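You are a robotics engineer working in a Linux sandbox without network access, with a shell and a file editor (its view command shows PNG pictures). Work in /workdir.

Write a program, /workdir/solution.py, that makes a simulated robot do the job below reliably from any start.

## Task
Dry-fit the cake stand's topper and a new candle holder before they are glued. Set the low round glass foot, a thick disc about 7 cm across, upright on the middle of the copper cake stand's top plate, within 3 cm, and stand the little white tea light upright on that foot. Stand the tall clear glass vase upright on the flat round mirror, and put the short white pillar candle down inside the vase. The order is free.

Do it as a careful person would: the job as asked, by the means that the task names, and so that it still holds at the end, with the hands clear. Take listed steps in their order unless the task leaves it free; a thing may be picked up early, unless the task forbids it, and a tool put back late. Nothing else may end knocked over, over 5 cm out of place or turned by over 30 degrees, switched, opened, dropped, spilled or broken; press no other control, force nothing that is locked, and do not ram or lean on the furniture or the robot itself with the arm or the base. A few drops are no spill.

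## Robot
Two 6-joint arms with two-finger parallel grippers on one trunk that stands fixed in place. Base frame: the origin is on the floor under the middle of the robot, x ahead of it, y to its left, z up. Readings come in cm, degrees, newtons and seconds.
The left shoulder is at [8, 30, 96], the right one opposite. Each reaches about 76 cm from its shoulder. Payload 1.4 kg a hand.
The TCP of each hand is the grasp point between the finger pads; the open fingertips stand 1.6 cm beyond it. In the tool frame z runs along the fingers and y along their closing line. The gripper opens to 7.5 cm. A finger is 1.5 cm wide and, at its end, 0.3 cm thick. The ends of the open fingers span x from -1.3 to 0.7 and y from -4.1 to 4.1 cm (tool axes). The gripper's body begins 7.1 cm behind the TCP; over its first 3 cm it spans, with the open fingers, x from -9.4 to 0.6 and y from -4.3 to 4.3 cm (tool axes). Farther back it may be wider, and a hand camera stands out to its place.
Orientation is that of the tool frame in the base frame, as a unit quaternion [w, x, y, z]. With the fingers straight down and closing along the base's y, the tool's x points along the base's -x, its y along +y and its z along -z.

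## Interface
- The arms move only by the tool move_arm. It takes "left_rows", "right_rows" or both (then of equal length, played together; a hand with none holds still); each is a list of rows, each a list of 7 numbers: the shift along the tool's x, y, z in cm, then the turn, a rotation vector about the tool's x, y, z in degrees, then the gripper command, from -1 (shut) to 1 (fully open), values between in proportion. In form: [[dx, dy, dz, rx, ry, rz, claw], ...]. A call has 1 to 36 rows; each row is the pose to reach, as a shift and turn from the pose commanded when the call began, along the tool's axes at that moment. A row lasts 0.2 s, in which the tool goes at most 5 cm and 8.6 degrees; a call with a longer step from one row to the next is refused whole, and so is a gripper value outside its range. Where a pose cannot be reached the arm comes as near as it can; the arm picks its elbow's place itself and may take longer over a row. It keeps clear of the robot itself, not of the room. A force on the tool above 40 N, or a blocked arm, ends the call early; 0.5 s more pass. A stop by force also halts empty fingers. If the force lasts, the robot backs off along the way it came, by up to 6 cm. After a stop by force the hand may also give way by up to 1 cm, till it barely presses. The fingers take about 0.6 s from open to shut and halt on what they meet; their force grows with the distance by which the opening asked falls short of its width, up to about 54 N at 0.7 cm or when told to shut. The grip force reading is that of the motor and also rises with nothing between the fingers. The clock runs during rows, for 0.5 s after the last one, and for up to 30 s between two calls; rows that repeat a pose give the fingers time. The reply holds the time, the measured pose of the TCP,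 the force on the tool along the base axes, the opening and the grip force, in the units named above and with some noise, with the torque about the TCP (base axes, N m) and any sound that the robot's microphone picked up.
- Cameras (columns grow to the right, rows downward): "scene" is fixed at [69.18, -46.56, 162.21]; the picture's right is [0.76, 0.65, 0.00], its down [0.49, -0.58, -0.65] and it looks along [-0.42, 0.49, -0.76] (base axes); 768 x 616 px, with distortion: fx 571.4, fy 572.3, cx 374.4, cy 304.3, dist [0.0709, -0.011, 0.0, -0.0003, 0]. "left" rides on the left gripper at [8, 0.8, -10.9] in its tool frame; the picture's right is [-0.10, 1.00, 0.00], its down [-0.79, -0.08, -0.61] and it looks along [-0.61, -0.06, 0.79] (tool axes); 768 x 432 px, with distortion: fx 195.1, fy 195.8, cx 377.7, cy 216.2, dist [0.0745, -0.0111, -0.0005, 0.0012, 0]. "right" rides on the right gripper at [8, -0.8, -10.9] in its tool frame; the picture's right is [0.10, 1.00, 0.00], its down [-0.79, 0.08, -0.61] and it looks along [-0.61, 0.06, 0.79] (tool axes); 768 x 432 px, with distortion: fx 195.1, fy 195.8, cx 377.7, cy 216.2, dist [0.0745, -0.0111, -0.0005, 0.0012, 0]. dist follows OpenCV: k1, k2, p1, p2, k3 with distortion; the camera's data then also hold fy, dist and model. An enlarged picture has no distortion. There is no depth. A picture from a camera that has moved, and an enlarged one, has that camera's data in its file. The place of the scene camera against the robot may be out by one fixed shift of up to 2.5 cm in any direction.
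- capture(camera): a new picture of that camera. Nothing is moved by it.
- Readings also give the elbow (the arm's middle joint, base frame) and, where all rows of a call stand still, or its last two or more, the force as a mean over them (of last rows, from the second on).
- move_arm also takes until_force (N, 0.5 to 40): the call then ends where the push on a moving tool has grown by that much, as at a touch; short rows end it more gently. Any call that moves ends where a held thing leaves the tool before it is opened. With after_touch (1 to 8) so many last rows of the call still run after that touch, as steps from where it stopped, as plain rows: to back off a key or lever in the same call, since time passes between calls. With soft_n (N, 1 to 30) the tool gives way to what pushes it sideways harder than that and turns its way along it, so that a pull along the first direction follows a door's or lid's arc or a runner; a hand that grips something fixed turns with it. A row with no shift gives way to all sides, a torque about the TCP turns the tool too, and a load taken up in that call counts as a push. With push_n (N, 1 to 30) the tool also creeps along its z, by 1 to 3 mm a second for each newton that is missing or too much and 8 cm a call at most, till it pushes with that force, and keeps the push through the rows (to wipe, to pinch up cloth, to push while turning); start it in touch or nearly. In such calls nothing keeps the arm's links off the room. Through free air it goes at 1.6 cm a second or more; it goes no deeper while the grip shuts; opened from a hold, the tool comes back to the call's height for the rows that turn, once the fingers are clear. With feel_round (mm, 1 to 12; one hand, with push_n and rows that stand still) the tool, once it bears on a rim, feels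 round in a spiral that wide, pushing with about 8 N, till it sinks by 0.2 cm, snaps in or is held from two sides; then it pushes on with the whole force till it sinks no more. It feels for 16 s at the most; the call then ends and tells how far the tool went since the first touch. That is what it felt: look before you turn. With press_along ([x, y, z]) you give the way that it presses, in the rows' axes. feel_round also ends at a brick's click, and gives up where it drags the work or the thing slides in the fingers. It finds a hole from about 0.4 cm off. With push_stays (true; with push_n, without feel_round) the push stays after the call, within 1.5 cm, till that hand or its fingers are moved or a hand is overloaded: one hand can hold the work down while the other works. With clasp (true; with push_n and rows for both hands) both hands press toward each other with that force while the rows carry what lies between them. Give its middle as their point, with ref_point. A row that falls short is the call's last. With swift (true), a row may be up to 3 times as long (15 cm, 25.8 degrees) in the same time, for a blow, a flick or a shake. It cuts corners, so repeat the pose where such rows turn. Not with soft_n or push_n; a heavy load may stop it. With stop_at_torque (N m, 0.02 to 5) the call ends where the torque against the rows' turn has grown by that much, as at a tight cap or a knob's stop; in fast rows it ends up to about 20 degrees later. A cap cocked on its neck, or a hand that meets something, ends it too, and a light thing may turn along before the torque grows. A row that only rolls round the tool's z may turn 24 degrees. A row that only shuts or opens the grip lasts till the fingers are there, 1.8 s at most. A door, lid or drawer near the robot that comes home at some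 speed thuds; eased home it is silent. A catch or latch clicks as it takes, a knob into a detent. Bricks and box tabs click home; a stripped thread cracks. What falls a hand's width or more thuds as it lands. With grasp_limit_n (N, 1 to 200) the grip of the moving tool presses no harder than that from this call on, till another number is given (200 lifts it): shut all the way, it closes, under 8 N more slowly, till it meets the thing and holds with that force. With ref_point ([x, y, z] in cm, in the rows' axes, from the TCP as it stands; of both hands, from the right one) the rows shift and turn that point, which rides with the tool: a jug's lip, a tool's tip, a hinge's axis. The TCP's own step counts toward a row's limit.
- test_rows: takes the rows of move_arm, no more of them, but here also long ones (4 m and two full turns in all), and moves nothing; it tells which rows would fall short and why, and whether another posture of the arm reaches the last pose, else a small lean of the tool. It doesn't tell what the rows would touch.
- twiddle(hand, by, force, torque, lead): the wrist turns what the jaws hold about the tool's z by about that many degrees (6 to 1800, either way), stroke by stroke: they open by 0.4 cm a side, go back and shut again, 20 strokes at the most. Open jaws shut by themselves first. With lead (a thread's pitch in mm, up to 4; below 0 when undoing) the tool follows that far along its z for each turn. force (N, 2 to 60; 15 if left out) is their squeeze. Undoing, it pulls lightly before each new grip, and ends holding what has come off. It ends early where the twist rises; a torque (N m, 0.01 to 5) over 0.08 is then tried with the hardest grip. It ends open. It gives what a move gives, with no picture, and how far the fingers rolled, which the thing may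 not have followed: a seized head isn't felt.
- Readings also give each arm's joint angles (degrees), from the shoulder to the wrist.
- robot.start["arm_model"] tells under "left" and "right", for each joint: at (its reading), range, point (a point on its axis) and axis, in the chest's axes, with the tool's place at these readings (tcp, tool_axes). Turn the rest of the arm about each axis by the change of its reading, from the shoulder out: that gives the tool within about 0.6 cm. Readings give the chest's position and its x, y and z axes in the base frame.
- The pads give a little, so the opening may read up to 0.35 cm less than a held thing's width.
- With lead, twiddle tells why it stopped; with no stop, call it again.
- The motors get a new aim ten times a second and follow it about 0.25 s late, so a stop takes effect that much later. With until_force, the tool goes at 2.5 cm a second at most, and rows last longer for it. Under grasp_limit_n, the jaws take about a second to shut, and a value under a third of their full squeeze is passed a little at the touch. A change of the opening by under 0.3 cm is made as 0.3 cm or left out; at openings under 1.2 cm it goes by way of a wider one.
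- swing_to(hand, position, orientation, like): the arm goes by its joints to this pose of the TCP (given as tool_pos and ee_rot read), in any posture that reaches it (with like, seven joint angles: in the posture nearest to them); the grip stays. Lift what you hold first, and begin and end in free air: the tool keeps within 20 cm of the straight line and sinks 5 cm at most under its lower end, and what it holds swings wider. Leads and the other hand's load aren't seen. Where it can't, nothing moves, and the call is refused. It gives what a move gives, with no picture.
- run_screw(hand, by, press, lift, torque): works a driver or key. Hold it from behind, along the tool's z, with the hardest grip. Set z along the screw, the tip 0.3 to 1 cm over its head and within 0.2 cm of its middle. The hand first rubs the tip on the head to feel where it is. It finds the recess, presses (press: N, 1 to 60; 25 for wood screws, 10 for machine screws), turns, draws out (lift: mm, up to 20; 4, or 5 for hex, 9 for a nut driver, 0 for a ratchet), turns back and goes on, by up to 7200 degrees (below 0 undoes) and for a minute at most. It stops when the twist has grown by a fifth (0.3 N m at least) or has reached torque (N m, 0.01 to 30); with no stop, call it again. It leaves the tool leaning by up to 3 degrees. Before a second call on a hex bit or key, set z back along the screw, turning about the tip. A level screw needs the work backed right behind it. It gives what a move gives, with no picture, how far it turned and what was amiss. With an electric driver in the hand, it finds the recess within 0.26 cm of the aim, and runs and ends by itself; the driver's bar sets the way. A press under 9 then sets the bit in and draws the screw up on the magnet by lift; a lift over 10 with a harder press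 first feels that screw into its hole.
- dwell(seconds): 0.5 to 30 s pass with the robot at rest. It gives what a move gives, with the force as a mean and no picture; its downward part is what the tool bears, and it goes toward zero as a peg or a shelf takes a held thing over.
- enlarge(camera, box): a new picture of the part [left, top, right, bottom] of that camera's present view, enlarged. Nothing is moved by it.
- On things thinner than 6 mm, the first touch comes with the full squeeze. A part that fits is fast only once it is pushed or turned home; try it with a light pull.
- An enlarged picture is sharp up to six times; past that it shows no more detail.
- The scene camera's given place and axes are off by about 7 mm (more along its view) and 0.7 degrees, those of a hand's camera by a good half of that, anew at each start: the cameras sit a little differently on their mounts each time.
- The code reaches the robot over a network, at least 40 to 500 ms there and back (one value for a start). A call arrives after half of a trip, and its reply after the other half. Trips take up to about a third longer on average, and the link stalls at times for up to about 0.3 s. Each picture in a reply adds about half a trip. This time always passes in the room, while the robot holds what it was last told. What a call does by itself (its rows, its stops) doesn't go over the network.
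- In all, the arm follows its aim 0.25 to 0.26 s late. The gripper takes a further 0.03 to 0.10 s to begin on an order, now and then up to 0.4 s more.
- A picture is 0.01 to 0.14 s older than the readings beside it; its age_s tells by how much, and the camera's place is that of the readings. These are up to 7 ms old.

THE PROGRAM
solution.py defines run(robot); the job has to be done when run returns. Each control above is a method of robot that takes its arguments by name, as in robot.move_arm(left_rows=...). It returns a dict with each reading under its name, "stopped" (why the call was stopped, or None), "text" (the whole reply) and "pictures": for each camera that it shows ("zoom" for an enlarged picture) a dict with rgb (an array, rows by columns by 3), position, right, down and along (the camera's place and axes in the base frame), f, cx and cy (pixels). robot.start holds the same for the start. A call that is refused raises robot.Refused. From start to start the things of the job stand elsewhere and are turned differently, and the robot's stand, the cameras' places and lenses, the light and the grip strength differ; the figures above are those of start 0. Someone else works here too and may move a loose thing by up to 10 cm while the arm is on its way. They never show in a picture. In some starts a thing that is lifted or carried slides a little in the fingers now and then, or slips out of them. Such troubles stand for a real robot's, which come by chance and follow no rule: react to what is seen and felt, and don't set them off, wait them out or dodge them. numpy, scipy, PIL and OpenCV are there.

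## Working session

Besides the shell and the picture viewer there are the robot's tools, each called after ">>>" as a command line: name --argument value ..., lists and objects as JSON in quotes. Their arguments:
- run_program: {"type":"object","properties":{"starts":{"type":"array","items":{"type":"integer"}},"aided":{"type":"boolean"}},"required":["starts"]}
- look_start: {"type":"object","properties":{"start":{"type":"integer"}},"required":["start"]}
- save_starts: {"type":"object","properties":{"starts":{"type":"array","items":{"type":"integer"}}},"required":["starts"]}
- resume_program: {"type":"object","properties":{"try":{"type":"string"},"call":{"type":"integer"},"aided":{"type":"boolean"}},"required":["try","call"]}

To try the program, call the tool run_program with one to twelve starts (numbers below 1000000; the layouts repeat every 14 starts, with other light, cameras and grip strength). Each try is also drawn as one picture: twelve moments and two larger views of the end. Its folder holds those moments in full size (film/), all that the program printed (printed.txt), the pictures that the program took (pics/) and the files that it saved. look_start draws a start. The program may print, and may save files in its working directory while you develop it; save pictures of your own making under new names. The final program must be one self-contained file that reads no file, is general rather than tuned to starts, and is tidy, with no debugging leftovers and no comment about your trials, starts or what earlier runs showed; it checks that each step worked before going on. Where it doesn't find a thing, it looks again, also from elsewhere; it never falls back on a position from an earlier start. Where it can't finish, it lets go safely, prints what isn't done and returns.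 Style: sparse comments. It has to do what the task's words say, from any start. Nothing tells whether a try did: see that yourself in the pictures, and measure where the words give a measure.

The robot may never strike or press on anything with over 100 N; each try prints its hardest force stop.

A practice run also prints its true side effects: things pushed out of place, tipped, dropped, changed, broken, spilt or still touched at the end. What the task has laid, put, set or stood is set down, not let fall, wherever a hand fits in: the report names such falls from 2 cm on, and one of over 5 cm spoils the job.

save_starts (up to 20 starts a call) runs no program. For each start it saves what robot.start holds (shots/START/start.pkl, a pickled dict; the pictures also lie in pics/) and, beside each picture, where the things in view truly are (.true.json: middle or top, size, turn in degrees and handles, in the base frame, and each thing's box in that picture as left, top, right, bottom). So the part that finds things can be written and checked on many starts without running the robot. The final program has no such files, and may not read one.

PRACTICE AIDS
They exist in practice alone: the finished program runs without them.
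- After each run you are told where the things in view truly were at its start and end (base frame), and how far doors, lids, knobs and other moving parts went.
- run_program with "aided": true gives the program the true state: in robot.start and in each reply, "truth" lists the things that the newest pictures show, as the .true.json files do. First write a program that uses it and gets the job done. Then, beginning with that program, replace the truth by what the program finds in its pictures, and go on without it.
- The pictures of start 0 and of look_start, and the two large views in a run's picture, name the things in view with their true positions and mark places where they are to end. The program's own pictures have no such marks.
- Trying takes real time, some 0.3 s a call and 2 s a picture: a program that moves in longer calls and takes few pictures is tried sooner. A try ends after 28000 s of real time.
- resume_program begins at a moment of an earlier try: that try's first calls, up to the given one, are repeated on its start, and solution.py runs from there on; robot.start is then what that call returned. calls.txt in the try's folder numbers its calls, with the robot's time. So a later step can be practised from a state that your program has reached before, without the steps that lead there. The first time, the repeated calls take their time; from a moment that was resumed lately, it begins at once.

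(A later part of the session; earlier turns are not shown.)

View /workdir/v/a.png

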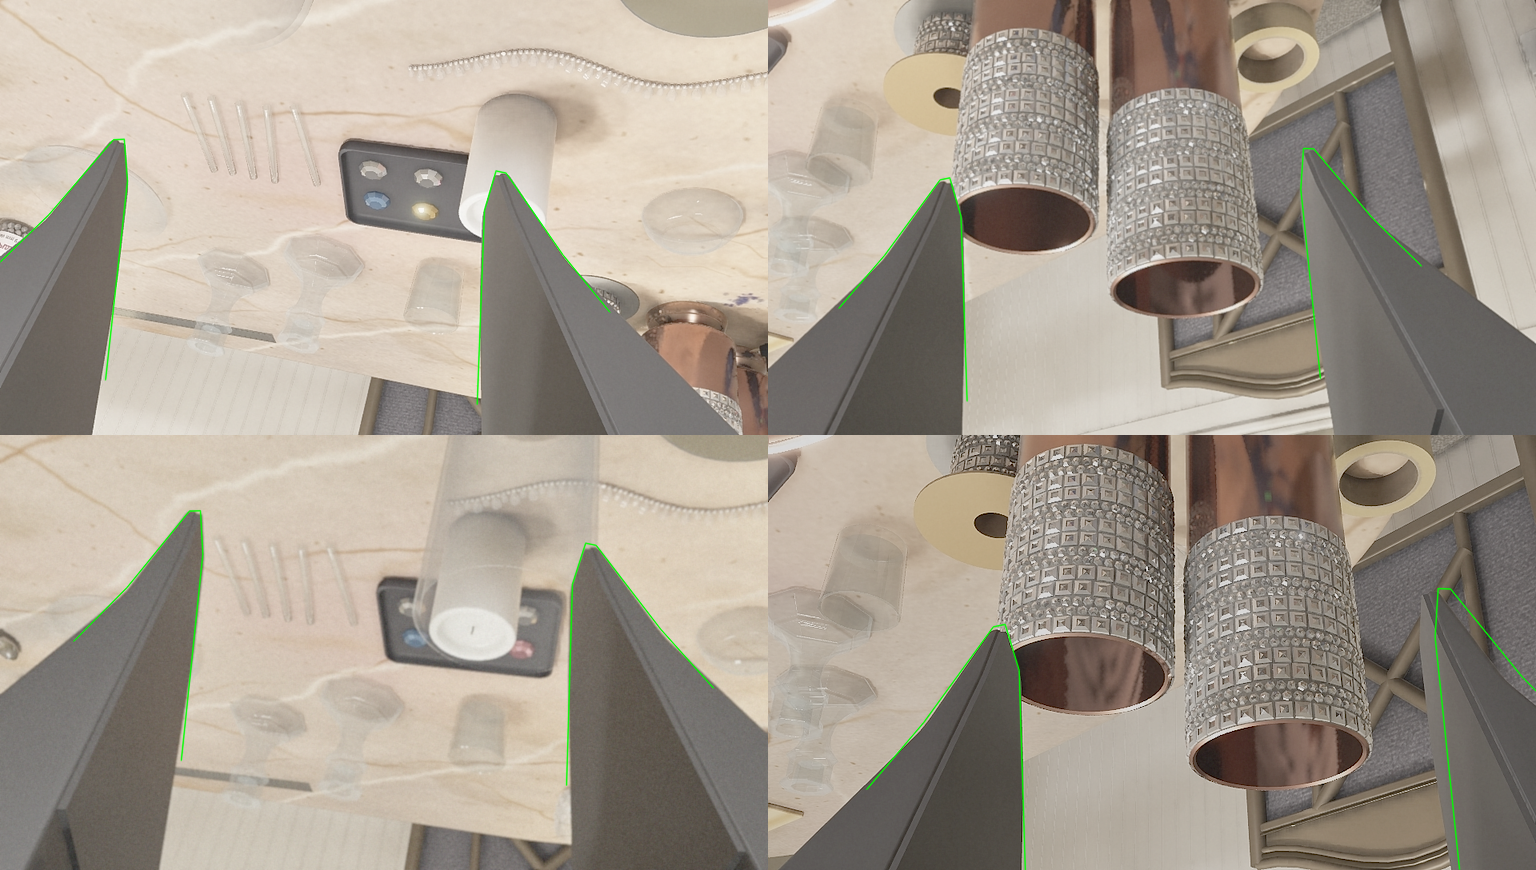

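```bash
cd /workdir && ls && wc -l m/*.py dev/*.py && cat m/a_geom.py m/b_kin.py m/c_room.py
```

```text
build.py
dev
devlib.py
m
mont.py
pics
reach.py
reg0.py
runs
shots
solution.py
src
start0
t.py
tab.py
tplan.py
v
   68 m/a_geom.py
   64 m/b_kin.py
   70 m/c_room.py
  134 m/d_view.py
  155 m/e_arm.py
   38 m/f_plan.py
  128 m/g_calib.py
   15 dev/rec.py
   77 dev/s1.py
   12 dev/s2.py
  761 total
"""Sets the glass foot and the tea light on the cake stand, and the vase with the candle on the mirror."""
import itertools
from dataclasses import dataclass, field

import cv2
import numpy as np
from scipy import ndimage
from scipy.optimize import least_squares
from scipy.spatial.transform import Rotation

TABLE = 76.0
HANDS = ("right", "left")
X, Y, Z = np.eye(3)


class Trouble(Exception):
    """A step did not work."""


# ---------------------------------------------------------------- geometry (cm, radians, 4 x 4 poses)

def shift(by):
    by = np.asarray(by, float)
    pose = np.tile(np.eye(4), by.shape[:-1] + (1, 1))
    pose[..., :3, 3] = by
    return pose


def turn(axis, angle=1.0):
    vector = np.asarray(angle, float)[..., None] * axis
    pose = np.tile(np.eye(4), vector.shape[:-1] + (1, 1))
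    pose[..., :3, :3] = Rotation.from_rotvec(vector.reshape(-1, 3)).as_matrix().reshape(pose[..., :3, :3].shape)
    return pose


def twist(six):
    return shift(six[:3]) @ turn(six[3:])


def untwist(pose):
    return np.concatenate([pose[..., :3, 3], Rotation.from_matrix(pose[..., :3, :3]).as_rotvec()], -1)


def inv(pose):
    return np.linalg.inv(pose)


def apply(pose, points):
    return points @ pose[..., :3, :3].swapaxes(-1, -2) + pose[..., :3, 3].reshape(pose.shape[:-2] + (1,) * (pose.ndim > 2) + (3,))


def norm(vectors):
    return np.linalg.norm(vectors, axis=-1)


def grid(*axes):
    return np.stack(np.meshgrid(*axes, indexing="ij"), -1)


def downward(heading, pitch, roll=0.0):
    """Tool orientation: fingers down, leaning by pitch toward the heading and by roll along the closing line."""
    return turn(Z, heading) @ turn(X, roll) @ turn(Y, np.pi - np.asarray(pitch))


def given_pose(picture):
    pose = shift(picture["position"])
    pose[:3, :3] = Rotation.from_matrix(np.array([picture[axis] for axis in ("right", "down", "along")]).T).as_matrix()
    return pose
from a_geom import *
# ---------------------------------------------------------------- the arm's kinematics and bulk

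LINK_STEPS = np.array([[0, 0, 0], [2, 0, 0], [0, 0, 26.4], [-6, 0, 24.5], [0, 0, 7.41], [0, 0, 0]])
LINK_AXES = np.array([Z, Y, Y, Y, X, Z])
WRIST_TO_TCP = np.array([4.4, 0, 16.62])
LOWEST = np.radians([-100, -60, 24, -86, -80, -114])
HIGHEST = np.radians([100, 110, 160, 86, 80, 114])
OPEN = 7.5


def link_frames(base, joints):
    """The frames of the six links, then of the TCP."""
    frames = [shift(base)]
    for k, (step, axis) in enumerate(zip(LINK_STEPS, LINK_AXES)):
        frames.append(frames[-1] @ shift(step) @ turn(axis, joints[..., k]))
    return frames[1:] + [frames[-1] @ shift(WRIST_TO_TCP)]


def solve_joints(base, pose):
    """Joint angles for TCP poses, elbow up; a pose out of reach gives angles beyond the limits."""
    wrist = pose[..., :3, 3] - pose[..., :3, :3] @ WRIST_TO_TCP - base
    swing = np.arctan2(wrist[..., 1], wrist[..., 0])
    m = turn(Z, -swing) @ pose
    slope = np.arctan2(m[..., 0, 2], m[..., 2, 2]) % (2 * np.pi)
    out = norm(wrist[..., :2]) - LINK_STEPS[1, 0] - LINK_STEPS[4, 2] * np.sin(slope)
    up = wrist[..., 2] - LINK_STEPS[4, 2] * np.cos(slope)
    upper, fore = norm(LINK_STEPS[2:4])
    bend = np.arccos(np.clip((out ** 2 + up ** 2 - upper ** 2 - fore ** 2) / (2 * upper * fore), -1, 1))
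    shoulder = np.arctan2(out, up) - np.arctan2(fore * np.sin(bend), upper + fore * np.cos(bend))
    elbow = bend - np.arctan2(LINK_STEPS[3, 0], LINK_STEPS[3, 2])
    return np.stack([swing, shoulder, elbow, slope - shoulder - elbow,
                     -np.arcsin(m[..., 1, 2].clip(-1, 1)), np.arctan2(m[..., 1, 0], m[..., 1, 1])], -1)


def slack(joints):
    """How far the joints stay from their nearest limit."""
    return np.minimum(joints - LOWEST, HIGHEST - joints).min(-1)


# Spheres (x, y, z, radius) in the frames of link_frames.
BULK = {
    1: np.linspace([0, 0, 9, 4.2], [0, 0, 26.4, 4.2], 5),
    2: np.vstack([np.linspace([-5.5, 0, 4, 3.8], [-6, 0, 24.5, 3.8], 7), [-2, 0, 2, 4.5]]),
    3: np.array([[0, 0, 3.5, 3.8], [-3.5, 0, 7.4, 3.4], [-7, 0, 7.4, 3.4]]),
    6: np.vstack([[[x, y, -8.2, 1.9] for x in (-0.9, -4.4, -7.9) for y in (-2.8, 0, 2.8)],
                  [[-4.4, 0, -11.8, 3.3], [-8.2, 0, -10.3, 1.9], [-4.4, 0, -16, 3.5], [8.9, 0, -12.1, 2.4]],
                  np.linspace([0, 0, -12.3, 1.2], [6, 0, -12.3, 1.2], 4)]),
}
FINGER = np.vstack([[[0.1, 0.15, 1.2, 0.5], [0, 0.3, 0.1, 0.7], [-1.2, 0.3, 0, 0.6], [-0.1, 0.4, -1.4, 0.85],
                     [-2.2, 0.4, -1.4, 0.85]],
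                    np.linspace([-0.2, 0.7, -3.1, 1], [-4.2, 0.7, -3.1, 1], 3),
                    np.linspace([-0.4, 1, -4.8, 1.2], [-6.2, 1, -4.8, 1.2], 3),
                    np.linspace([0, 1.8, -6.5, 0.9], [-8.7, 1.8, -6.5, 0.9], 6)])


def finger_spheres(opening):
    finger = FINGER + [0, opening / 2, 0, 0]
    return np.vstack([finger, finger * [1, -1, 1, 1]])


def placed(frame, spheres):
    centres = apply(frame, spheres[:, :3])
    return np.concatenate([centres, np.broadcast_to(spheres[:, 3:], centres.shape[:-1] + (1,))], -1)
from b_kin import *
# ---------------------------------------------------------------- the things and the room

@dataclass(eq=False)
class Thing:
    """A round thing; its frame lies in the middle of its underside."""
    name: str
    bulk: list                      # cylinders: radius, bottom, top
    seat: float = 0.0               # height of the surface that another thing stands on
    pose: np.ndarray = None

    @property
    def radius(self):
        return max(part[0] for part in self.bulk)

    @property
    def height(self):
        return self.bulk[-1][2]

    @property
    def place(self):
        return self.pose[:3, 3]

    def spheres(self):
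        """Small spheres that line the thing from within."""
        rings = []
        for radius, bottom, top in self.bulk:
            size = min(0.8, (top - bottom) / 2)
            for z in np.linspace(bottom + size, top - size, int((top - bottom) / 4) + 1):
                rings.append(np.c_[circle(radius - size, z, 8), np.full(8, size)])
        return np.vstack(rings)


def circle(radius, z, count):
    angles = np.arange(count) * 2 * np.pi / count
    return np.stack([radius * np.cos(angles), radius * np.sin(angles), np.full(count, z)], -1)


def cylinder_gap(spheres, x, y, radius, bottom, top):
    side = np.hypot(spheres[..., 0] - x, spheres[..., 1] - y) - radius
    end = np.maximum(bottom - spheres[..., 2], spheres[..., 2] - top)
    return np.hypot(side.clip(0), end.clip(0)) + np.maximum(side, end).clip(None, 0) - spheres[..., 3]


class Room:
    """Tells how far spheres stay from the table, the trunk, the things and the clutter."""
    CORNER = np.array([10, -60, TABLE])
    SHAPE = (90, 130, 40)

    def __init__(self, things):
        self.things = things
        self.distance = np.full(self.SHAPE, 20.0)

    def set_clutter(self, taken):
        self.distance = ndimage.distance_transform_edt(~taken) - ndimage.distance_transform_edt(taken)

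    def gaps(self, spheres, ignore=(), table=True):
        x, z, size = spheres[..., 0], spheres[..., 2], spheres[..., 3]
        cells = (spheres[..., :3] - self.CORNER).reshape(-1, 3).T
        gap = ndimage.map_coordinates(self.distance, cells, order=1, mode="nearest").reshape(x.shape) - size
        gap = np.minimum(gap, np.maximum(x - 14, z - 89.5) - size)
        gap = np.minimum(gap, cylinder_gap(spheres, 0, 0, 6, 0, 200))
        if table:
            gap = np.minimum(gap, z - TABLE - size)
        for thing in self.things:
            if thing.pose is not None and thing not in ignore:
                px, py, pz = thing.place
                for radius, bottom, top in thing.bulk:
                    gap = np.minimum(gap, cylinder_gap(spheres, px, py, radius, pz + bottom, pz + top))
        return gap
```

```bash
cd /workdir && cat m/d_view.py m/e_arm.py
```

```text
from c_room import *
# ---------------------------------------------------------------- pictures

class View:
    """A picture with the pose of its camera, and with what hides parts of it."""

    def __init__(self, picture, pose, cover=(), filled=None):
        self.rgb, self.pose, self.cover, self.filled = picture["rgb"], pose, cover, filled
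        self.focal = np.array([picture["f"], picture.get("fy", picture["f"])])
        self.centre = np.array([picture["cx"], picture["cy"]])
        self.dist = np.array(picture.get("dist", np.zeros(5)))
        self.size = np.array(self.rgb.shape[1::-1])
        self.layers = {}

    @property
    def eye(self):
        return self.pose[:3, 3]

    def project(self, points):
        local = (points - self.eye) @ self.pose[:3, :3]
        flat = local[..., :2] / local[..., 2:].clip(1e-3)
        if self.dist.any():
            k1, k2, p1, p2, _ = self.dist
            r2 = (flat ** 2).sum(-1, keepdims=True).clip(0, 5)
            flat = flat * (1 + r2 * (k1 + k2 * r2) + 2 * (flat @ [[p2], [p1]]).clip(-0.1, 0.1)) + r2 * [p2, p1]
        return flat * self.focal + self.centre

    def rays(self, points):
        local = (points - self.eye) @ self.pose[:3, :3]
        return local / norm(local)[..., None]

    def sample(self, image, pixels, outside=0.0):
        flat = pixels.reshape(-1, 2).clip(-9, 30000).astype(np.float32)
        rows = np.pad(flat, ((0, -len(flat) % 1000), (0, 0))).reshape(-1, 1000, 2)
        values = cv2.remap(image, rows, None, cv2.INTER_LINEAR, borderValue=[outside] * 4)
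        return values.reshape(-1, *image.shape[2:])[:len(flat)].reshape(pixels.shape[:-1] + image.shape[2:])

    def clear(self):
        """1 where the picture shows the room, 0 where something covers it."""
        if "clear" not in self.layers:
            pixels = (grid(*(np.linspace(0, 1, n) for n in (150, 200)))[..., ::-1] * (self.size - 1)).reshape(-1, 1, 2)
            matrix = np.c_[np.r_[np.diag(self.focal), [[0, 0]]], [*self.centre, 1]]
            rays = np.c_[cv2.undistortPoints(pixels, matrix, self.dist)[:, 0], np.ones(len(pixels))]
            rays = rays / norm(rays)[:, None] @ self.pose[:3, :3].T
            free = np.ones(len(rays), np.float32)
            for *centre, radius in self.cover:
                span = norm(centre - self.eye)
                if span > 1.5 * radius:
                    free[rays @ (centre - self.eye) > np.sqrt(span ** 2 - radius ** 2)] = 0
            free = cv2.resize(free.reshape(150, 200), tuple(self.size))
            self.layers["clear"] = free if self.filled is None else free * self.filled
        return self.layers["clear"]

    def shows(self, points):
        return self.sample(self.clear(), self.project(points)) > 0.9

    def light(self):
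        if "light" not in self.layers:
            self.layers["light"] = np.log(self.rgb.astype(np.float32) + 10)
        return self.layers["light"]

    def edges(self, blur):
        """Per pixel: the doubled angle of an edge times its saturated strength, then the way it gets greyer."""
        blur = 2 ** (np.round(2 * np.log2(np.clip(blur, 1, 40))) / 2)
        if blur not in self.layers:
            fine = max(1.0, 0.4 * blur)
            light = cv2.GaussianBlur(self.light(), (0, 0), fine)
            pair = light @ np.float32([[0.3, -1], [0.4, 0], [0.3, 1]])
            gx, gy = (cv2.Sobel(pair, -1, *order, scale=fine / 8) for order in ((1, 0), (0, 1)))
            power = gx ** 2 + gy ** 2 + np.float32([0.008, 0.005]) ** 2
            lines = np.dstack([gx[..., 0] ** 2 - gy[..., 0] ** 2, 2 * gx[..., 0] * gy[..., 0]]) / power[..., :1]
            greyer = np.dstack([gx[..., 1], gy[..., 1]]) / np.sqrt(power[..., 1:])
            field = np.dstack([lines, greyer]) * self.clear()[..., None]
            self.layers[blur] = cv2.GaussianBlur(field, (0, 0), 0.6 * blur) - cv2.blur(field, (int(4 * blur) * 2 + 1,) * 2)
        return self.layers[blur]

    def support(self, points, steps, outer, leeway):
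        """How well the picture bears out short strokes in space, 1 at best, and what share of them it shows.

        A stroke marked as outer has a thing to its left (in the picture) that is greyer than the table.
        """
        pixels = self.project(points)
        stroke = self.project(points + 0.1 * steps) - pixels
        length = norm(stroke) + 1e-9
        tx, ty = stroke[..., 0] / length, stroke[..., 1] / length
        field = self.sample(self.edges(leeway * self.focal[0] / np.median(norm(points - self.eye))), pixels)
        fit = field[..., 0] * (ty ** 2 - tx ** 2) - 2 * field[..., 1] * tx * ty
        fit = fit + outer * (field[..., 2] * ty - field[..., 3] * tx)
        length /= length.sum(-1, keepdims=True)
        return (fit * length).sum(-1), (self.sample(self.clear(), pixels) * length).sum(-1)


def climb(score, spread, leeways, count=300):
    """The parameters near zero with the best score(parameters, leeway), by ever closer random tries."""
    random, best = np.random.default_rng(0), np.zeros(len(spread))
    for leeway in leeways:
        for closer in (1, 0.5, 0.25):
            tries = best + random.normal(0, closer * leeway / leeways[0], (count, len(spread))) * spread
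            tries[0] = best
            scores = score(tries, leeway) - 0.003 * ((tries / spread) ** 2).sum(1)
            best = tries[scores.argmax()]
    return best


def enlarged(robot, camera, view, points, zoom=6):
    """One sharp picture of the part of a view that holds the points, stitched from enlargements of at least that zoom."""
    pixels = view.project(points)
    low, high = pixels.min(0).clip(0, view.size), pixels.max(0).clip(0, view.size)
    if (high - low).min() < 8:
        return view
    counts = np.ceil((high - low) * zoom / view.size).astype(int)
    step = (high - low) / counts
    half = 0.53 * view.size * max(1 / 6, (step / view.size).max())
    tiles = []
    for index in np.ndindex(*counts):
        middle = np.clip(low + (np.array(index) + 0.5) * step, half.clip(0, view.size / 2),
                         (view.size - half).clip(view.size / 2))
        box = np.r_[(middle - half).clip(0), (middle + half).clip(0, view.size)]
        tiles.append(robot.enlarge(camera=camera, box=box.round().astype(int).tolist())["pictures"]["zoom"])
    focal = tiles[0]["f"]
    spans = np.array([(np.array([[0, 0], tile["rgb"].shape[1::-1]]) - [tile["cx"], tile["cy"]]) * focal / tile["f"]
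                      for tile in tiles])
    corner = spans[:, 0].min(0)
    size = tuple(np.round(spans[:, 1].max(0) - corner).astype(int))
    total, weight = np.zeros(size[::-1] + (3,), np.float32), np.zeros(size[::-1], np.float32)
    for tile, span in zip(tiles, spans):
        warp = np.c_[np.eye(2) * focal / tile["f"], span[0] - corner]
        inside = ndimage.distance_transform_cdt(np.pad(np.ones(tile["rgb"].shape[:2]), 1))[1:-1, 1:-1]
        inside = cv2.warpAffine(inside.astype(np.float32), warp, size)
        total += cv2.warpAffine(tile["rgb"], warp, size, borderMode=cv2.BORDER_REPLICATE) * inside[..., None]
        weight += inside
    picture = {"rgb": (total / (weight[..., None] + 1e-6)).round().astype(np.uint8),
               "f": focal, "cx": -corner[0], "cy": -corner[1]}
    return View(picture, view.pose, view.cover, (weight > 3).astype(np.float32))
from c_room import *
# ---------------------------------------------------------------- moving an arm

FRICTION = np.radians([0.18, 0.48, 0.28, 0.18, 0.12, 0.18])
LIMIT_RESERVE = np.radians([20, 6, 8, 1.5, 7, 3.5])


def resample(path, shares, along=None):
    along = np.linspace(0, 1, len(path)) if along is None else along
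    return np.stack([np.interp(shares, along, column) for column in path.T], -1)


class Arm:
    """Joint angles here are the true ones: those read, plus an offset that the hand camera measures."""

    def __init__(self, robot, hand, room):
        self.robot, self.hand, self.room = robot, hand, room
        self.side = 1 if hand == "left" else -1
        self.base = np.add(robot.start["chest position"], [*robot.start["arm_model"][hand]["point"][0][:2], 0])
        self.reply = robot.start
        self.aim = self.read_pose()
        self.given_mount = inv(self.aim) @ given_pose(robot.start["pictures"][hand])
        self.mount = self.given_mount
        self.offset = self.usual_offset = np.zeros(6)
        self.lag, self.sense = np.zeros(6), np.zeros(6)
        self.opening = OPEN
        self.load, self.hold = None, None
        self.random = np.random.default_rng(0)

    def read(self, name):
        return self.reply[f"{self.hand}_{name}"]

    def read_pose(self):
        pose = shift(self.read("tool_pos"))
        pose[:3, :3] = Rotation.from_quat(np.roll(self.read("ee_rot"), -1)).as_matrix()
        return pose

    def tool(self, joints):
        return link_frames(self.base, joints)[-1]

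    def solve(self, pose):
        return solve_joints(self.base, pose)

    def slack(self, joints):
        return slack(joints - self.offset)

    @property
    def joints(self):
        return self.solve(self.read_pose()) + self.offset

    @property
    def pose(self):
        return self.tool(self.joints)

    def bulk(self, joints, opening=None):
        """The spheres of the arm without its fingers, and those of the fingers with what they hold."""
        frames = link_frames(self.base, joints)
        ends = finger_spheres(self.opening if opening is None else opening)
        if self.load:
            ends = np.vstack([ends, placed(self.hold, self.load.spheres())])
        return np.concatenate([placed(frames[k], part) for k, part in BULK.items()], -2), placed(frames[-1], ends)

    def gaps(self, joints):
        return self.room.gaps(np.concatenate(self.bulk(joints), -2), ignore=[self.load])

    def send(self, aims, **options):
        steps = untwist(inv(self.aim) @ aims)
        rows = np.c_[steps[:, :3], np.degrees(steps[:, 3:]), np.full(len(steps), 2 * self.opening / OPEN - 1)]
        self.reply = self.robot.move_arm(**{f"{self.hand}_rows": rows.tolist()}, **options)
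        self.aim = aims[-1]
        if self.reply["stopped"]:
            self.aim = self.read_pose()
            raise Trouble(f"the {self.hand} arm was stopped")

    def set_fingers(self, opening, force=200):
        self.opening = opening
        self.send(np.array([self.aim] * 2), grasp_limit_n=force)

    def follow(self, path, pace=3.0):
        """Runs along a joint path at up to pace cm a row, leading each joint by its friction."""
        path = resample(path, np.linspace(0, 1, 200))
        aims = [self.solve(self.aim)]
        for before, after in zip(path, path[1:]):
            self.sense = np.clip(self.sense + (after - before) / np.radians(0.2), -1, 1)
            aims.append(after - self.offset + self.lag + self.sense * FRICTION)
        aims = np.clip(aims, LOWEST - LIMIT_RESERVE, HIGHEST + LIMIT_RESERVE)
        poses = self.tool(aims)
        steps = untwist(inv(poses[:-1]) @ poses[1:])
        along = np.cumsum([0, *np.maximum(norm(steps[:, :3]) / pace, norm(steps[:, 3:]) / np.radians(6)) + 1e-9])
        speeds = np.array([1.0] if along[-1] < 0.5 else [0.25, 0.6, *np.ones(int(along[-1])), 0.6, 0.3, 0.1])
        poses = self.tool(resample(aims, np.cumsum(speeds) / speeds.sum() * along[-1], along))
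        for part in np.array_split(poses, (len(poses) + 35) // 36):
            self.send(part)

    def glide(self, goal, pace=1.5):
        """Moves the tool in a straight line."""
        now = self.pose
        way = untwist(inv(now) @ goal) * np.linspace(0, 1, 12)[:, None]
        path = self.solve(now @ shift(way[:, :3]) @ turn(way[:, 3:]))
        if self.slack(path[-1]) < -LIMIT_RESERVE.min():
            raise Trouble(f"the {self.hand} arm cannot reach that far")
        self.follow(path, pace)

    def settle(self, goal, within=0.25, tries=3):
        """Works off what the tool trails behind a goal in free air."""
        weights = np.array([1, 1, 1, 10, 10, 10])
        for _ in range(tries):
            now, pose = self.joints, self.pose
            error = untwist(inv(pose) @ goal) * weights
            if norm(error) < within:
                break
            effect = untwist(inv(pose) @ self.tool(now + 1e-3 * np.eye(6))) * weights * 1e3
            step = np.linalg.solve(effect @ effect.T + 12 * np.eye(6), effect @ error)
            self.lag = self.solve(self.aim) - (now - self.offset) - self.sense * FRICTION
            self.follow(np.array([now, now + 0.9 * step]), 1.0)

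    def route(self, goal):
        """A short joint path that keeps clear of the room, found by bending the straight one at random."""
        knots = np.linspace(self.joints, goal, 5)
        blend = resample(np.eye(5), np.linspace(0, 1, 33))
        bends = np.array([[0, 0.7, 1, 0.7, 0], [0, 1, 0.4, 0, 0], [0, 0, 0.4, 1, 0]]).T
        for spread, count in ((0, 1), (0.3, 120), (0.2, 60), (0.1, 60), (0.05, 60)):
            noise = self.random.normal(0, spread, (count, 3, 6)) * [0.5, 1, 1, 1, 0.5, 0.5]
            noise[0] = 0
            tries = knots + bends @ noise
            tries[:, 1:-1] = tries[:, 1:-1].clip(LOWEST + self.offset, HIGHEST + self.offset)
            paths = blend @ tries
            gaps = self.gaps(paths).min(-1)
            tools = self.tool(paths)
            steps = norm(np.diff(tools[..., :3, 3], axis=1)) + 10 * norm(np.diff(paths, axis=1))
            strain = 3 * (3.5 - gaps).clip(0) ** 2
            if self.load:
                strain += 10 * (1 - (tools @ self.hold)[..., 2, 2])
            best = np.argmin((steps * (1 + strain[:, 1:] + strain[:, :-1])).sum(1))
            knots, gaps = tries[best], gaps[best]
            if gaps.min() > min(3, gaps[0] - 0.05, gaps[-1] - 0.05):
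                break
        if gaps.min() < min(1.5, gaps[0] - 0.3, gaps[-1] - 0.3):
            raise Trouble(f"there is no free way for the {self.hand} arm")
        return knots

    def travel(self, goal):
        if not self.load:
            self.lag = np.zeros(6)
        if norm(self.solve(goal) - self.joints) > 0.01:
            self.follow(self.route(self.solve(goal)), 2.0 if self.load else 3.5)

    def outlook(self, swing, reach=34, height=107, pitch=20, spin=0):
        """A pose above everything; swing counts in degrees toward the other arm."""
        heading = -self.side * np.radians(swing)
        place = [self.base[0] + reach * np.cos(heading), self.base[1] + reach * np.sin(heading), height]
        return shift(place) @ downward(heading, np.radians(pitch)) @ turn(Z, np.radians(spin))

    def park(self):
        self.travel(self.outlook(-50, reach=26))
```

```bash
cd /workdir && cat m/f_plan.py m/g_calib.py dev/rec.py dev/s1.py devlib.py build.py
```

```text
from e_arm import *
# ---------------------------------------------------------------- choosing how to take a thing

HEADINGS = turn(Z, np.radians(np.arange(0, 360, 10)))


@dataclass
class Grip:
    """How a thing is taken: a point of the tool is brought to a point of the thing."""
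    on_tool: tuple
    on_thing: list                  # the choices
    best_pitch: float
    opening: float
    width: tuple                    # least and most that the fingers read while they hold it
    force: float = 200
    rise: float = 4.5               # how far above the grasp the hand comes and goes

    def choices(self):
        """Tool poses in the thing's frame, and what each costs."""
        for point, pitch in itertools.product(self.on_thing, range(0, 61, 5)):
            cost = ((pitch - self.best_pitch) / 15) ** 2
            yield shift(point) @ downward(0, np.radians(pitch)) @ shift(np.negative(self.on_tool)), cost


def stance_costs(arm, tools, rise, opening, touched, body_ignores=()):
    """What it costs to stand at each tool pose and to rise from it; infinite where the arm can't."""
    joints = arm.solve(shift(np.linspace(0, rise, 3)[:, None] * Z)[:, None] @ tools)
    reserve = np.degrees(arm.slack(joints).min(0))
    able = reserve > 1
    costs = np.full(len(tools), np.inf)
    if able.any():
        joints = joints[:, able]
        body, ends = arm.bulk(joints, opening)
        gap = np.minimum(arm.room.gaps(body, body_ignores).min((0, 2)),
                         arm.room.gaps(ends, touched, table=False).min((0, 2)) + 0.5)
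        costs[able] = (np.where(gap > 1, (4 - gap).clip(0) ** 2, np.inf) + ((8 - reserve[able]).clip(0) / 5) ** 2
                       + joints[0, :, 4] ** 2 + 0.5 * joints[0, :, 5] ** 2)
    return costs
from d_view import *
from f_plan import *
# ---------------------------------------------------------------- where the cameras truly are, by the table's grain

CELL = 0.125
TABLE_CELLS = grid(np.arange(15, 95, CELL), np.arange(-50, 50, CELL), [TABLE])[:, :, 0]
PATCH = 18


def grain(view):
    """The fine pattern of the table top as from above, and where the view shows it sharply enough."""
    span = norm(TABLE_CELLS - view.eye)
    seen = view.shows(TABLE_CELLS) & (span ** 2 / (view.eye[2] - TABLE) < 0.5 * view.focal[0])
    light = view.sample(view.light() @ np.float32([0.15, 0.4, 0.45]), view.project(TABLE_CELLS))
    mask = seen.astype(np.float32)
    fine, coarse = (cv2.GaussianBlur(light * mask, (0, 0), s) / (cv2.GaussianBlur(mask, (0, 0), s) + 1e-6)
                    for s in (1.3, 5))
    return np.tanh((fine - coarse) * mask / 0.03), seen


def peak_offset(before, top, after):
    return 0.5 * (after - before) / (2 * top - before - after + 1e-9)


def match_grain(chart, view, reach):
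    """Pairs of table points: where the view puts a patch of grain, and where the chart has it."""
    pattern, seen = grain(view)
    whole = ndimage.minimum_filter(seen, 2 * PATCH + 1, mode="constant")
    padded, pairs = np.pad(chart, reach), []
    for i, j in np.argwhere(whole[::PATCH, ::PATCH]) * PATCH:
        patch = pattern[i - PATCH:i + PATCH + 1, j - PATCH:j + PATCH + 1]
        fit = cv2.matchTemplate(padded[i - PATCH:i + PATCH + 2 * reach + 1, j - PATCH:j + PATCH + 2 * reach + 1],
                                patch, cv2.TM_CCOEFF_NORMED)
        a, b = np.unravel_index(fit.argmax(), fit.shape)
        if fit[a, b] > 0.45 and 0 < min(a, b) and max(a, b) < 2 * reach:
            moved = [a + peak_offset(*fit[a - 1:a + 2, b]) - reach, b + peak_offset(*fit[a, b - 1:b + 2]) - reach, 0]
            pairs.append([TABLE_CELLS[i, j], TABLE_CELLS[i, j] + CELL * np.array(moved)])
    pairs = np.array(pairs).reshape(-1, 2, 3)
    if len(pairs) < 8:
        return pairs[:0]
    _, agree = cv2.findHomography(pairs[:, 0, :2], pairs[:, 1, :2], cv2.RANSAC, 0.3, maxIters=5000)
    return pairs[agree.ravel() > 0]


def on_table(pose, rays):
    along = rays @ pose[:3, :3].T
    return pose[:3, 3] + along * (TABLE - pose[2, 3]) / along[:, 2:]


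class Shot:
    """A picture from a hand camera, tied to the chart of the table."""
    WANDER = np.radians([0.25, 0.25, 0.3, 0.5, 0.5, 0.5])
    OFFSET = np.radians([1, 1, 1.5, 3, 3, 3])

    def __init__(self, arm):
        self.arm, self.offset = arm, arm.offset
        self.picture = arm.robot.capture(camera=arm.hand)["pictures"][arm.hand]
        self.read = arm.solve(given_pose(self.picture) @ inv(arm.given_mount))
        self.own_parts = placed(inv(arm.pose), np.vstack(arm.bulk(arm.joints)))
        self.rays = self.points = np.zeros((0, 3))

    def camera(self, offset):
        return self.arm.tool(self.read + offset) @ self.arm.mount

    def view(self):
        return View(self.picture, self.camera(self.offset), placed(self.arm.tool(self.read + self.offset), self.own_parts))

    def misses(self, offset, points):
        local = apply(inv(self.camera(offset)), points)
        miss = (local / norm(local)[:, None] - self.rays) / 0.003
        return (miss / (1 + (miss ** 2).sum(1, keepdims=True) / 4) ** 0.3).ravel()

    def tie(self, chart, reaches, spread):
        """Finds the joint offsets that lay the picture on the chart; tells whether that worked."""
        first = self.offset
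        for reach in reaches:
            view = self.view()
            pairs = match_grain(chart, view, reach)
            self.rays, self.points = view.rays(pairs[:, 0]), pairs[:, 1]
            self.offset = least_squares(lambda offset: np.r_[self.misses(offset, self.points),
                                                             (offset - self.arm.usual_offset) / spread],
                                        self.offset, x_scale=0.01).x
        if len(self.points) < 25:
            self.offset = first
        return len(self.points) >= 25


def adjust(given, charted, shots):
    """Fits the scene camera's pose and all the shots' offsets together; the chart was drawn from the pose charted."""
    scene_rays = [apply(inv(charted), shot.points) for shot in shots]
    groups = [[k for k, shot in enumerate(shots) if shot.arm is arm] for arm in dict.fromkeys(shot.arm for shot in shots)]

    def misses(x):
        pose, offsets = given @ twist(x[:6]), x[6:].reshape(-1, 6)
        parts = [x[:3] / 1.5, x[3:6] / np.radians(0.6)]
        parts += [shot.misses(offset, on_table(pose, rays)) for shot, offset, rays in zip(shots, offsets, scene_rays)]
        for group in groups:
            usual = offsets[group].mean(0)
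            parts += [usual / Shot.OFFSET, ((offsets[group] - usual) / Shot.WANDER).ravel()]
        return np.concatenate(parts)

    first = np.concatenate([untwist(inv(given) @ charted)] + [shot.offset for shot in shots])
    x = least_squares(misses, first, x_scale="jac", max_nfev=25).x
    for shot, offset in zip(shots, x[6:].reshape(-1, 6)):
        shot.offset = offset
    for group in groups:
        arm = shots[group[0]].arm
        arm.offset = arm.usual_offset = np.mean([shots[k].offset for k in group], 0)
    return given @ twist(x[:6])


FINGER_EDGE = np.array([[0.7, 1.1, -2.4], [0.7, 0.7, -1.0], [0.7, 0.2, 1.55], [0.7, 0, 1.6], [-0.3, 0, 1.6], [-3.1, 0, -1.3]])


def measure_mount(arm, view):
    """Moves the hand camera's mount until the fingers lie where a picture shows them."""
    line = resample(FINGER_EDGE, np.linspace(0, 1, 41)) + [0, arm.read("grip_width") / 2, 0]
    lines = np.array([line, line * [1, -1, 1]])
    points, steps = (lines[:, 1:] + lines[:, :-1]).reshape(-1, 3) / 2, np.diff(lines, axis=1).reshape(-1, 3)
    view.pose, view.cover = arm.given_mount, ()

    def score(moves, leeway):
        return view.support(points - moves[:, None], steps, 0, leeway)[0]

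    move = climb(score, np.full(3, 0.4), (0.16, 0.08, 0.04), 600)
    if score(move[None], 0.08)[0] > 0.3:
        arm.mount = shift(move) @ arm.given_mount
    return move, score(move[None], 0.08)[0]
import pickle, time, traceback
np.set_printoptions(linewidth=200, suppress=True, precision=2)
class Recorder:
    def __init__(s, robot):
        s.robot = robot; s.start = robot.start; s.Refused = robot.Refused; s.log = [('start', {}, robot.start)]; s.notes = []
    def __getattr__(s, name):
        def call(**kw):
            r = getattr(s.robot, name)(**kw); s.log.append((name, kw, r)); return r
        return call
    def note(s, tag, **kw): s.notes.append((len(s.log) - 1, tag, kw))
    def truth(s, n):
        for _, _, r in s.log[::-1]:
            for x in r.get('truth', []):
                if x['name'] == n: return np.array(x.get('centre', x.get('top')))
    def save(s): pickle.dump((s.log, s.notes), open('log.pkl', 'wb'))
WORK = grid([24, 78], [-42, 42], [TABLE, TABLE + 12]).reshape(-1, 3)
def things():
    return dict(stand=Thing('cake stand',[(4.4,0,21),(10.2,9.5,11),(8.1,21,22.9)],21.6),mirror=Thing('round mirror',[(6.35,0,.3)],.3),
     foot=Thing('glass foot',[(3.6,0,1.7),(2.2,1.7,2.45)],2.45),light=Thing('tea light',[(1.9,0,1.7),(.5,1.7,3.6)]),vase=Thing('glass vase',[(4.1,0,18)],.9),candle=Thing('short pillar candle',[(2.9,0,9.4)]))
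def rise(arm):
    """Leaves the start: aside as little as needed, then straight up."""
    now = arm.pose; best = None
    heading = np.arctan2(*(now[:2, 3] - arm.base[:2])[::-1])
    for step, pitch in itertools.product(grid(np.arange(-6, 1, 1.5), np.arange(-6, 9.1, 1.5), [0]).reshape(-1, 3), np.radians([15, 22, 30])):
        aside = shift(step) @ now
        top = shift([*aside[:2, 3], 107]) @ downward(heading, pitch)
        way = untwist(inv(aside) @ top) * np.linspace(0, 1, 10)[:, None]
        path = arm.solve(np.concatenate([shift(np.linspace(0, 1, 4)[:, None] * step) @ now, aside @ shift(way[:, :3]) @ turn(way[:, 3:])]))
        if arm.slack(path[4:]).min() < 0: continue
        gaps = arm.gaps(path)
        cost = norm(step) + 5 * pitch + 3 * ((2.5 - gaps[4:]).clip(0) ** 2).max(1).sum() + 30 * (np.minimum(gaps[0], 1.5) - gaps[1:4]).clip(0).max()
        if best is None or cost < best[0]: best = cost, path, step, gaps.min(1)
    if 0: print(arm.hand, 'rise', best[0], best[2], best[3])
    arm.follow(best[1][:4], 1.5); arm.follow(best[1][4:], 2)
def scene_view(r, arms, pose):
    pic = r.capture(camera='scene')['pictures']['scene']
    cover = np.vstack([part for a in arms for part in a.bulk(a.joints)])
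    return enlarged(r, 'scene', View(pic, pose, cover), WORK, 2.4)
def run(robot):
    r = Recorder(robot)
    try:
        T = things(); room = Room(list(T.values())); arms = R, L = [Arm(r, h, room) for h in HANDS]
        for t in T.values(): t.pose = shift([*r.truth(t.name if t.name != 'cake stand' else "cake stand's top plate")[:2], TABLE])
        given = given_pose(r.start['pictures']['scene'])
        rise(R); R.park()
        L.set_fingers(0); rise(L); L.park(); L.set_fingers(OPEN)
        t0 = time.process_time()
        sv = scene_view(r, arms, given); chart = grain(sv)[0]; r.note('scene', view=(sv.rgb, sv.focal, sv.centre, sv.filled, sv.cover))
        shots = []
        for a, poses in ((R, [(5, 36, 107, 22, -30), (35, 40, 104, 22, 0), (30, 44, 105, 28, 60), (55, 44, 106, 28, 50)]), (L, [(-5, 36, 108, 25, 0), (35, 38, 108, 28, 0), (50, 44, 106, 30, -60), (50, 40, 106, 28, -10)])):
            for k, p in enumerate(poses):
                a.travel(a.outlook(*p)); s = Shot(a); ok = s.tie(chart, (56, 10, 4), Shot.OFFSET)
                if 0: print(a.hand, p, ok, len(s.points), np.degrees(s.offset), 'lag', np.degrees(a.solve(a.outlook(*p)) - a.joints))
                if ok: shots.append(s)
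                z = enlarged(r, a.hand, s.view(), WORK, 2)
                r.note('shot', hand=a.hand, read=s.read, picture=s.picture, own=s.own_parts, rays=s.rays, points=s.points, ok=ok, view=(z.rgb, z.focal, z.centre, z.filled))
                if k == 0:
                    z = enlarged(r, a.hand, s.view(), apply(a.pose, grid([-2, 2], [-5.5, 5.5], [-2, 2.5]).reshape(-1, 3)), 1); r.note('tips', hand=a.hand, view=(z.rgb, z.focal, z.centre), width=a.read('grip_width'))
            a.park()
        t1 = time.process_time()
        pose = adjust(given, given, shots)
        print([len(s.points) for s in shots])
        if 0: print('scene', untwist(inv(given) @ pose) * [1, 1, 1, 57, 57, 57], 'cpu', t1 - t0, time.process_time() - t1)
        r.note('adjusted', pose=pose, offsets=[s.offset for s in shots])
        sv.pose = pose; chart = grain(sv)[0]
        S = T['stand'].place; g = grid(*[np.arange(n) for n in Room.SHAPE]) + Room.CORNER; tk = np.zeros(Room.SHAPE, bool)
        for dx, dy, rr, h in ((26.1, 7.8, 5.3, 20.6), (26.7, 16.8, 5.3, 24.6), (32.2, 1.1, 5.7, 6.8), (16.8, 19, 8, 4)):
            tk |= (np.hypot(g[..., 0] - S[0] - dx, g[..., 1] - S[1] - dy) < rr) & (g[..., 2] < 76 + h)
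        room.set_clutter(tk)
        G = dict(foot=Grip((0,0,1.3),[(0,0,2.2)],20,6.2,(6,7.4),rise=3),light=Grip((0,0,1.3),[(0,0,.8)],20,6.2,(3,4.2)),vase=Grip((-1.2,0,-1.2),[(0,3.95,17.7),(0,-3.95,17.7)],20,3.4,(.2,1),rise=5.5),candle=Grip((0,0,1.3),[(0,0,8.6)],30,7.5,(5,6),rise=3.5),
                 mirror=Grip((-1.2,0,-1.2),[(0,3.95,18)],20,3.4,(.2,1),rise=3),stand=Grip((0,0,1.3),[(0,0,24)],20,6.2,(6,7.4),rise=4))
        last = None
        for n in ('vase', 'mirror', 'candle', 'foot', 'light', 'stand'):
            th, g = T[n], G[n]; best = []
            for a in arms:
                for tool, c in g.choices():
                    P = th.pose @ HEADINGS @ tool; c1 = stance_costs(a, P, g.rise, g.opening, [th]); best.append((c + c1.min(), a, P[c1.argmin()]))
            c, a, P = min(best, key=lambda b: b[0])
            if not np.isfinite(c): print(n, 'no stance'); continue
            try:
                if last not in (None, a): last.park()
                last = a; a.set_fingers(g.opening); goal = shift(Z * (g.rise + .5)) @ P; a.travel(goal); e0 = untwist(inv(a.pose) @ goal); a.settle(goal); e1 = untwist(inv(a.pose) @ goal)
            except Trouble as e: print(n, e); continue
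            s = Shot(a); p0 = a.pose; ok = s.tie(chart, (12, 4), Shot.WANDER); a.offset = s.offset
            pts = apply(th.pose, grid([-1, 1], [-1, 1], [0, 1]).reshape(-1, 3) * [th.radius + 1.5, th.radius + 1.5, th.height])
            z = enlarged(r, a.hand, s.view(), pts, 1)
            new = r.truth(th.name if n != 'stand' else "cake stand's top plate")
            print(n, a.hand[0], '%.1f' % c, ok, len(s.points), 'e %.2f %.2f' % (norm(e0[:3]), norm(e1[:3])), 'corr', a.pose[:3, 3] - p0[:3, 3], 'MOVED' if norm(new[:2] - th.place[:2]) > .5 else '')
            r.note('hover', thing=n, hand=a.hand, read=s.read, offset=s.offset, picture=s.picture, own=s.own_parts, rays=s.rays, points=s.points, ok=ok, view=(z.rgb, z.focal, z.centre, z.filled), truth=new)
            for t in T.values():
                if t.name != 'cake stand': t.pose = shift([*r.truth(t.name)[:2], TABLE])
    finally: r.save()
import sys, json, glob, pickle
sys.path.insert(0,'/workdir/m')
import numpy as np
np.set_printoptions(linewidth=200,suppress=True,precision=2)
def layout(i):
    d={}
    for f in glob.glob(f'/workdir/shots/{i}/pics/*.true.json'):
        j=json.load(open(f)); j=j if isinstance(j,list) else j.get('things',j)
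        for x in j: d[x['name']]=np.array(x.get('centre',x.get('top')))
    return d
class Stub:
    def __init__(s,i): s.start=pickle.load(open(f'/workdir/shots/{i}/start.pkl','rb'))
def load(run): return pickle.load(open(f'/workdir/runs/{run}/log.pkl','rb'))
def cmdtrace(log):
    """(call, hand, commanded joints, measured joints)"""
    from b_kin import solve_joints, shift, turn, Rotation
    def rd(r,h):
        T=shift(r[h+'_tool_pos']); T[:3,:3]=Rotation.from_quat(np.roll(r[h+'_ee_rot'],-1)).as_matrix(); return T
    aim={h:rd(log[0][2],h) for h in ('left','right')}; out=[]
    for i,(n,kw,r) in enumerate(log):
        for h,b in (('left',np.array([6,30,96])),('right',np.array([6,-30,96]))):
            if h+'_rows' in kw:
                w=np.array(kw[h+'_rows'][-1]); aim[h]=aim[h]@shift(w[:3])@turn(np.radians(w[3:6]))
                out.append((i,h,np.degrees(solve_joints(b,aim[h])),np.degrees(solve_joints(b,rd(r,h))),aim[h][:3,3].copy(),r))
                if r['stopped']: aim[h]=rd(r,h)
    return out
def rq(r,h):
    q=np.array(r[h+'_joint angles'])[[0,1,3,4,5,6]]; q[4]-=90
    return q*([-1,1,1,1,-1,-1] if h=='left' else 1)
def mkview(v,pose,cover=()):
    from d_view import View
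    return View({'rgb':v[0],'f':v[1][0],'cx':v[2][0],'cy':v[2][1]},pose,cover,v[3] if len(v)>3 else None)
class Start:
    def __init__(s,log): s.start=log[0][2]
import sys,re,glob
def build(extra=()):
    out=[]
    for f in sorted(glob.glob('/workdir/m/[a-z]_*.py'))+list(extra):
        s=re.sub(r'^from [a-z]_\w+ import \*\n','',open(f).read(),flags=re.M)
        out.append(s.strip('\n'))
    return '\n\n\n'.join(out)+'\n'
if __name__=='__main__': open('/workdir/solution.py','w').write(build(sys.argv[1:]))
```

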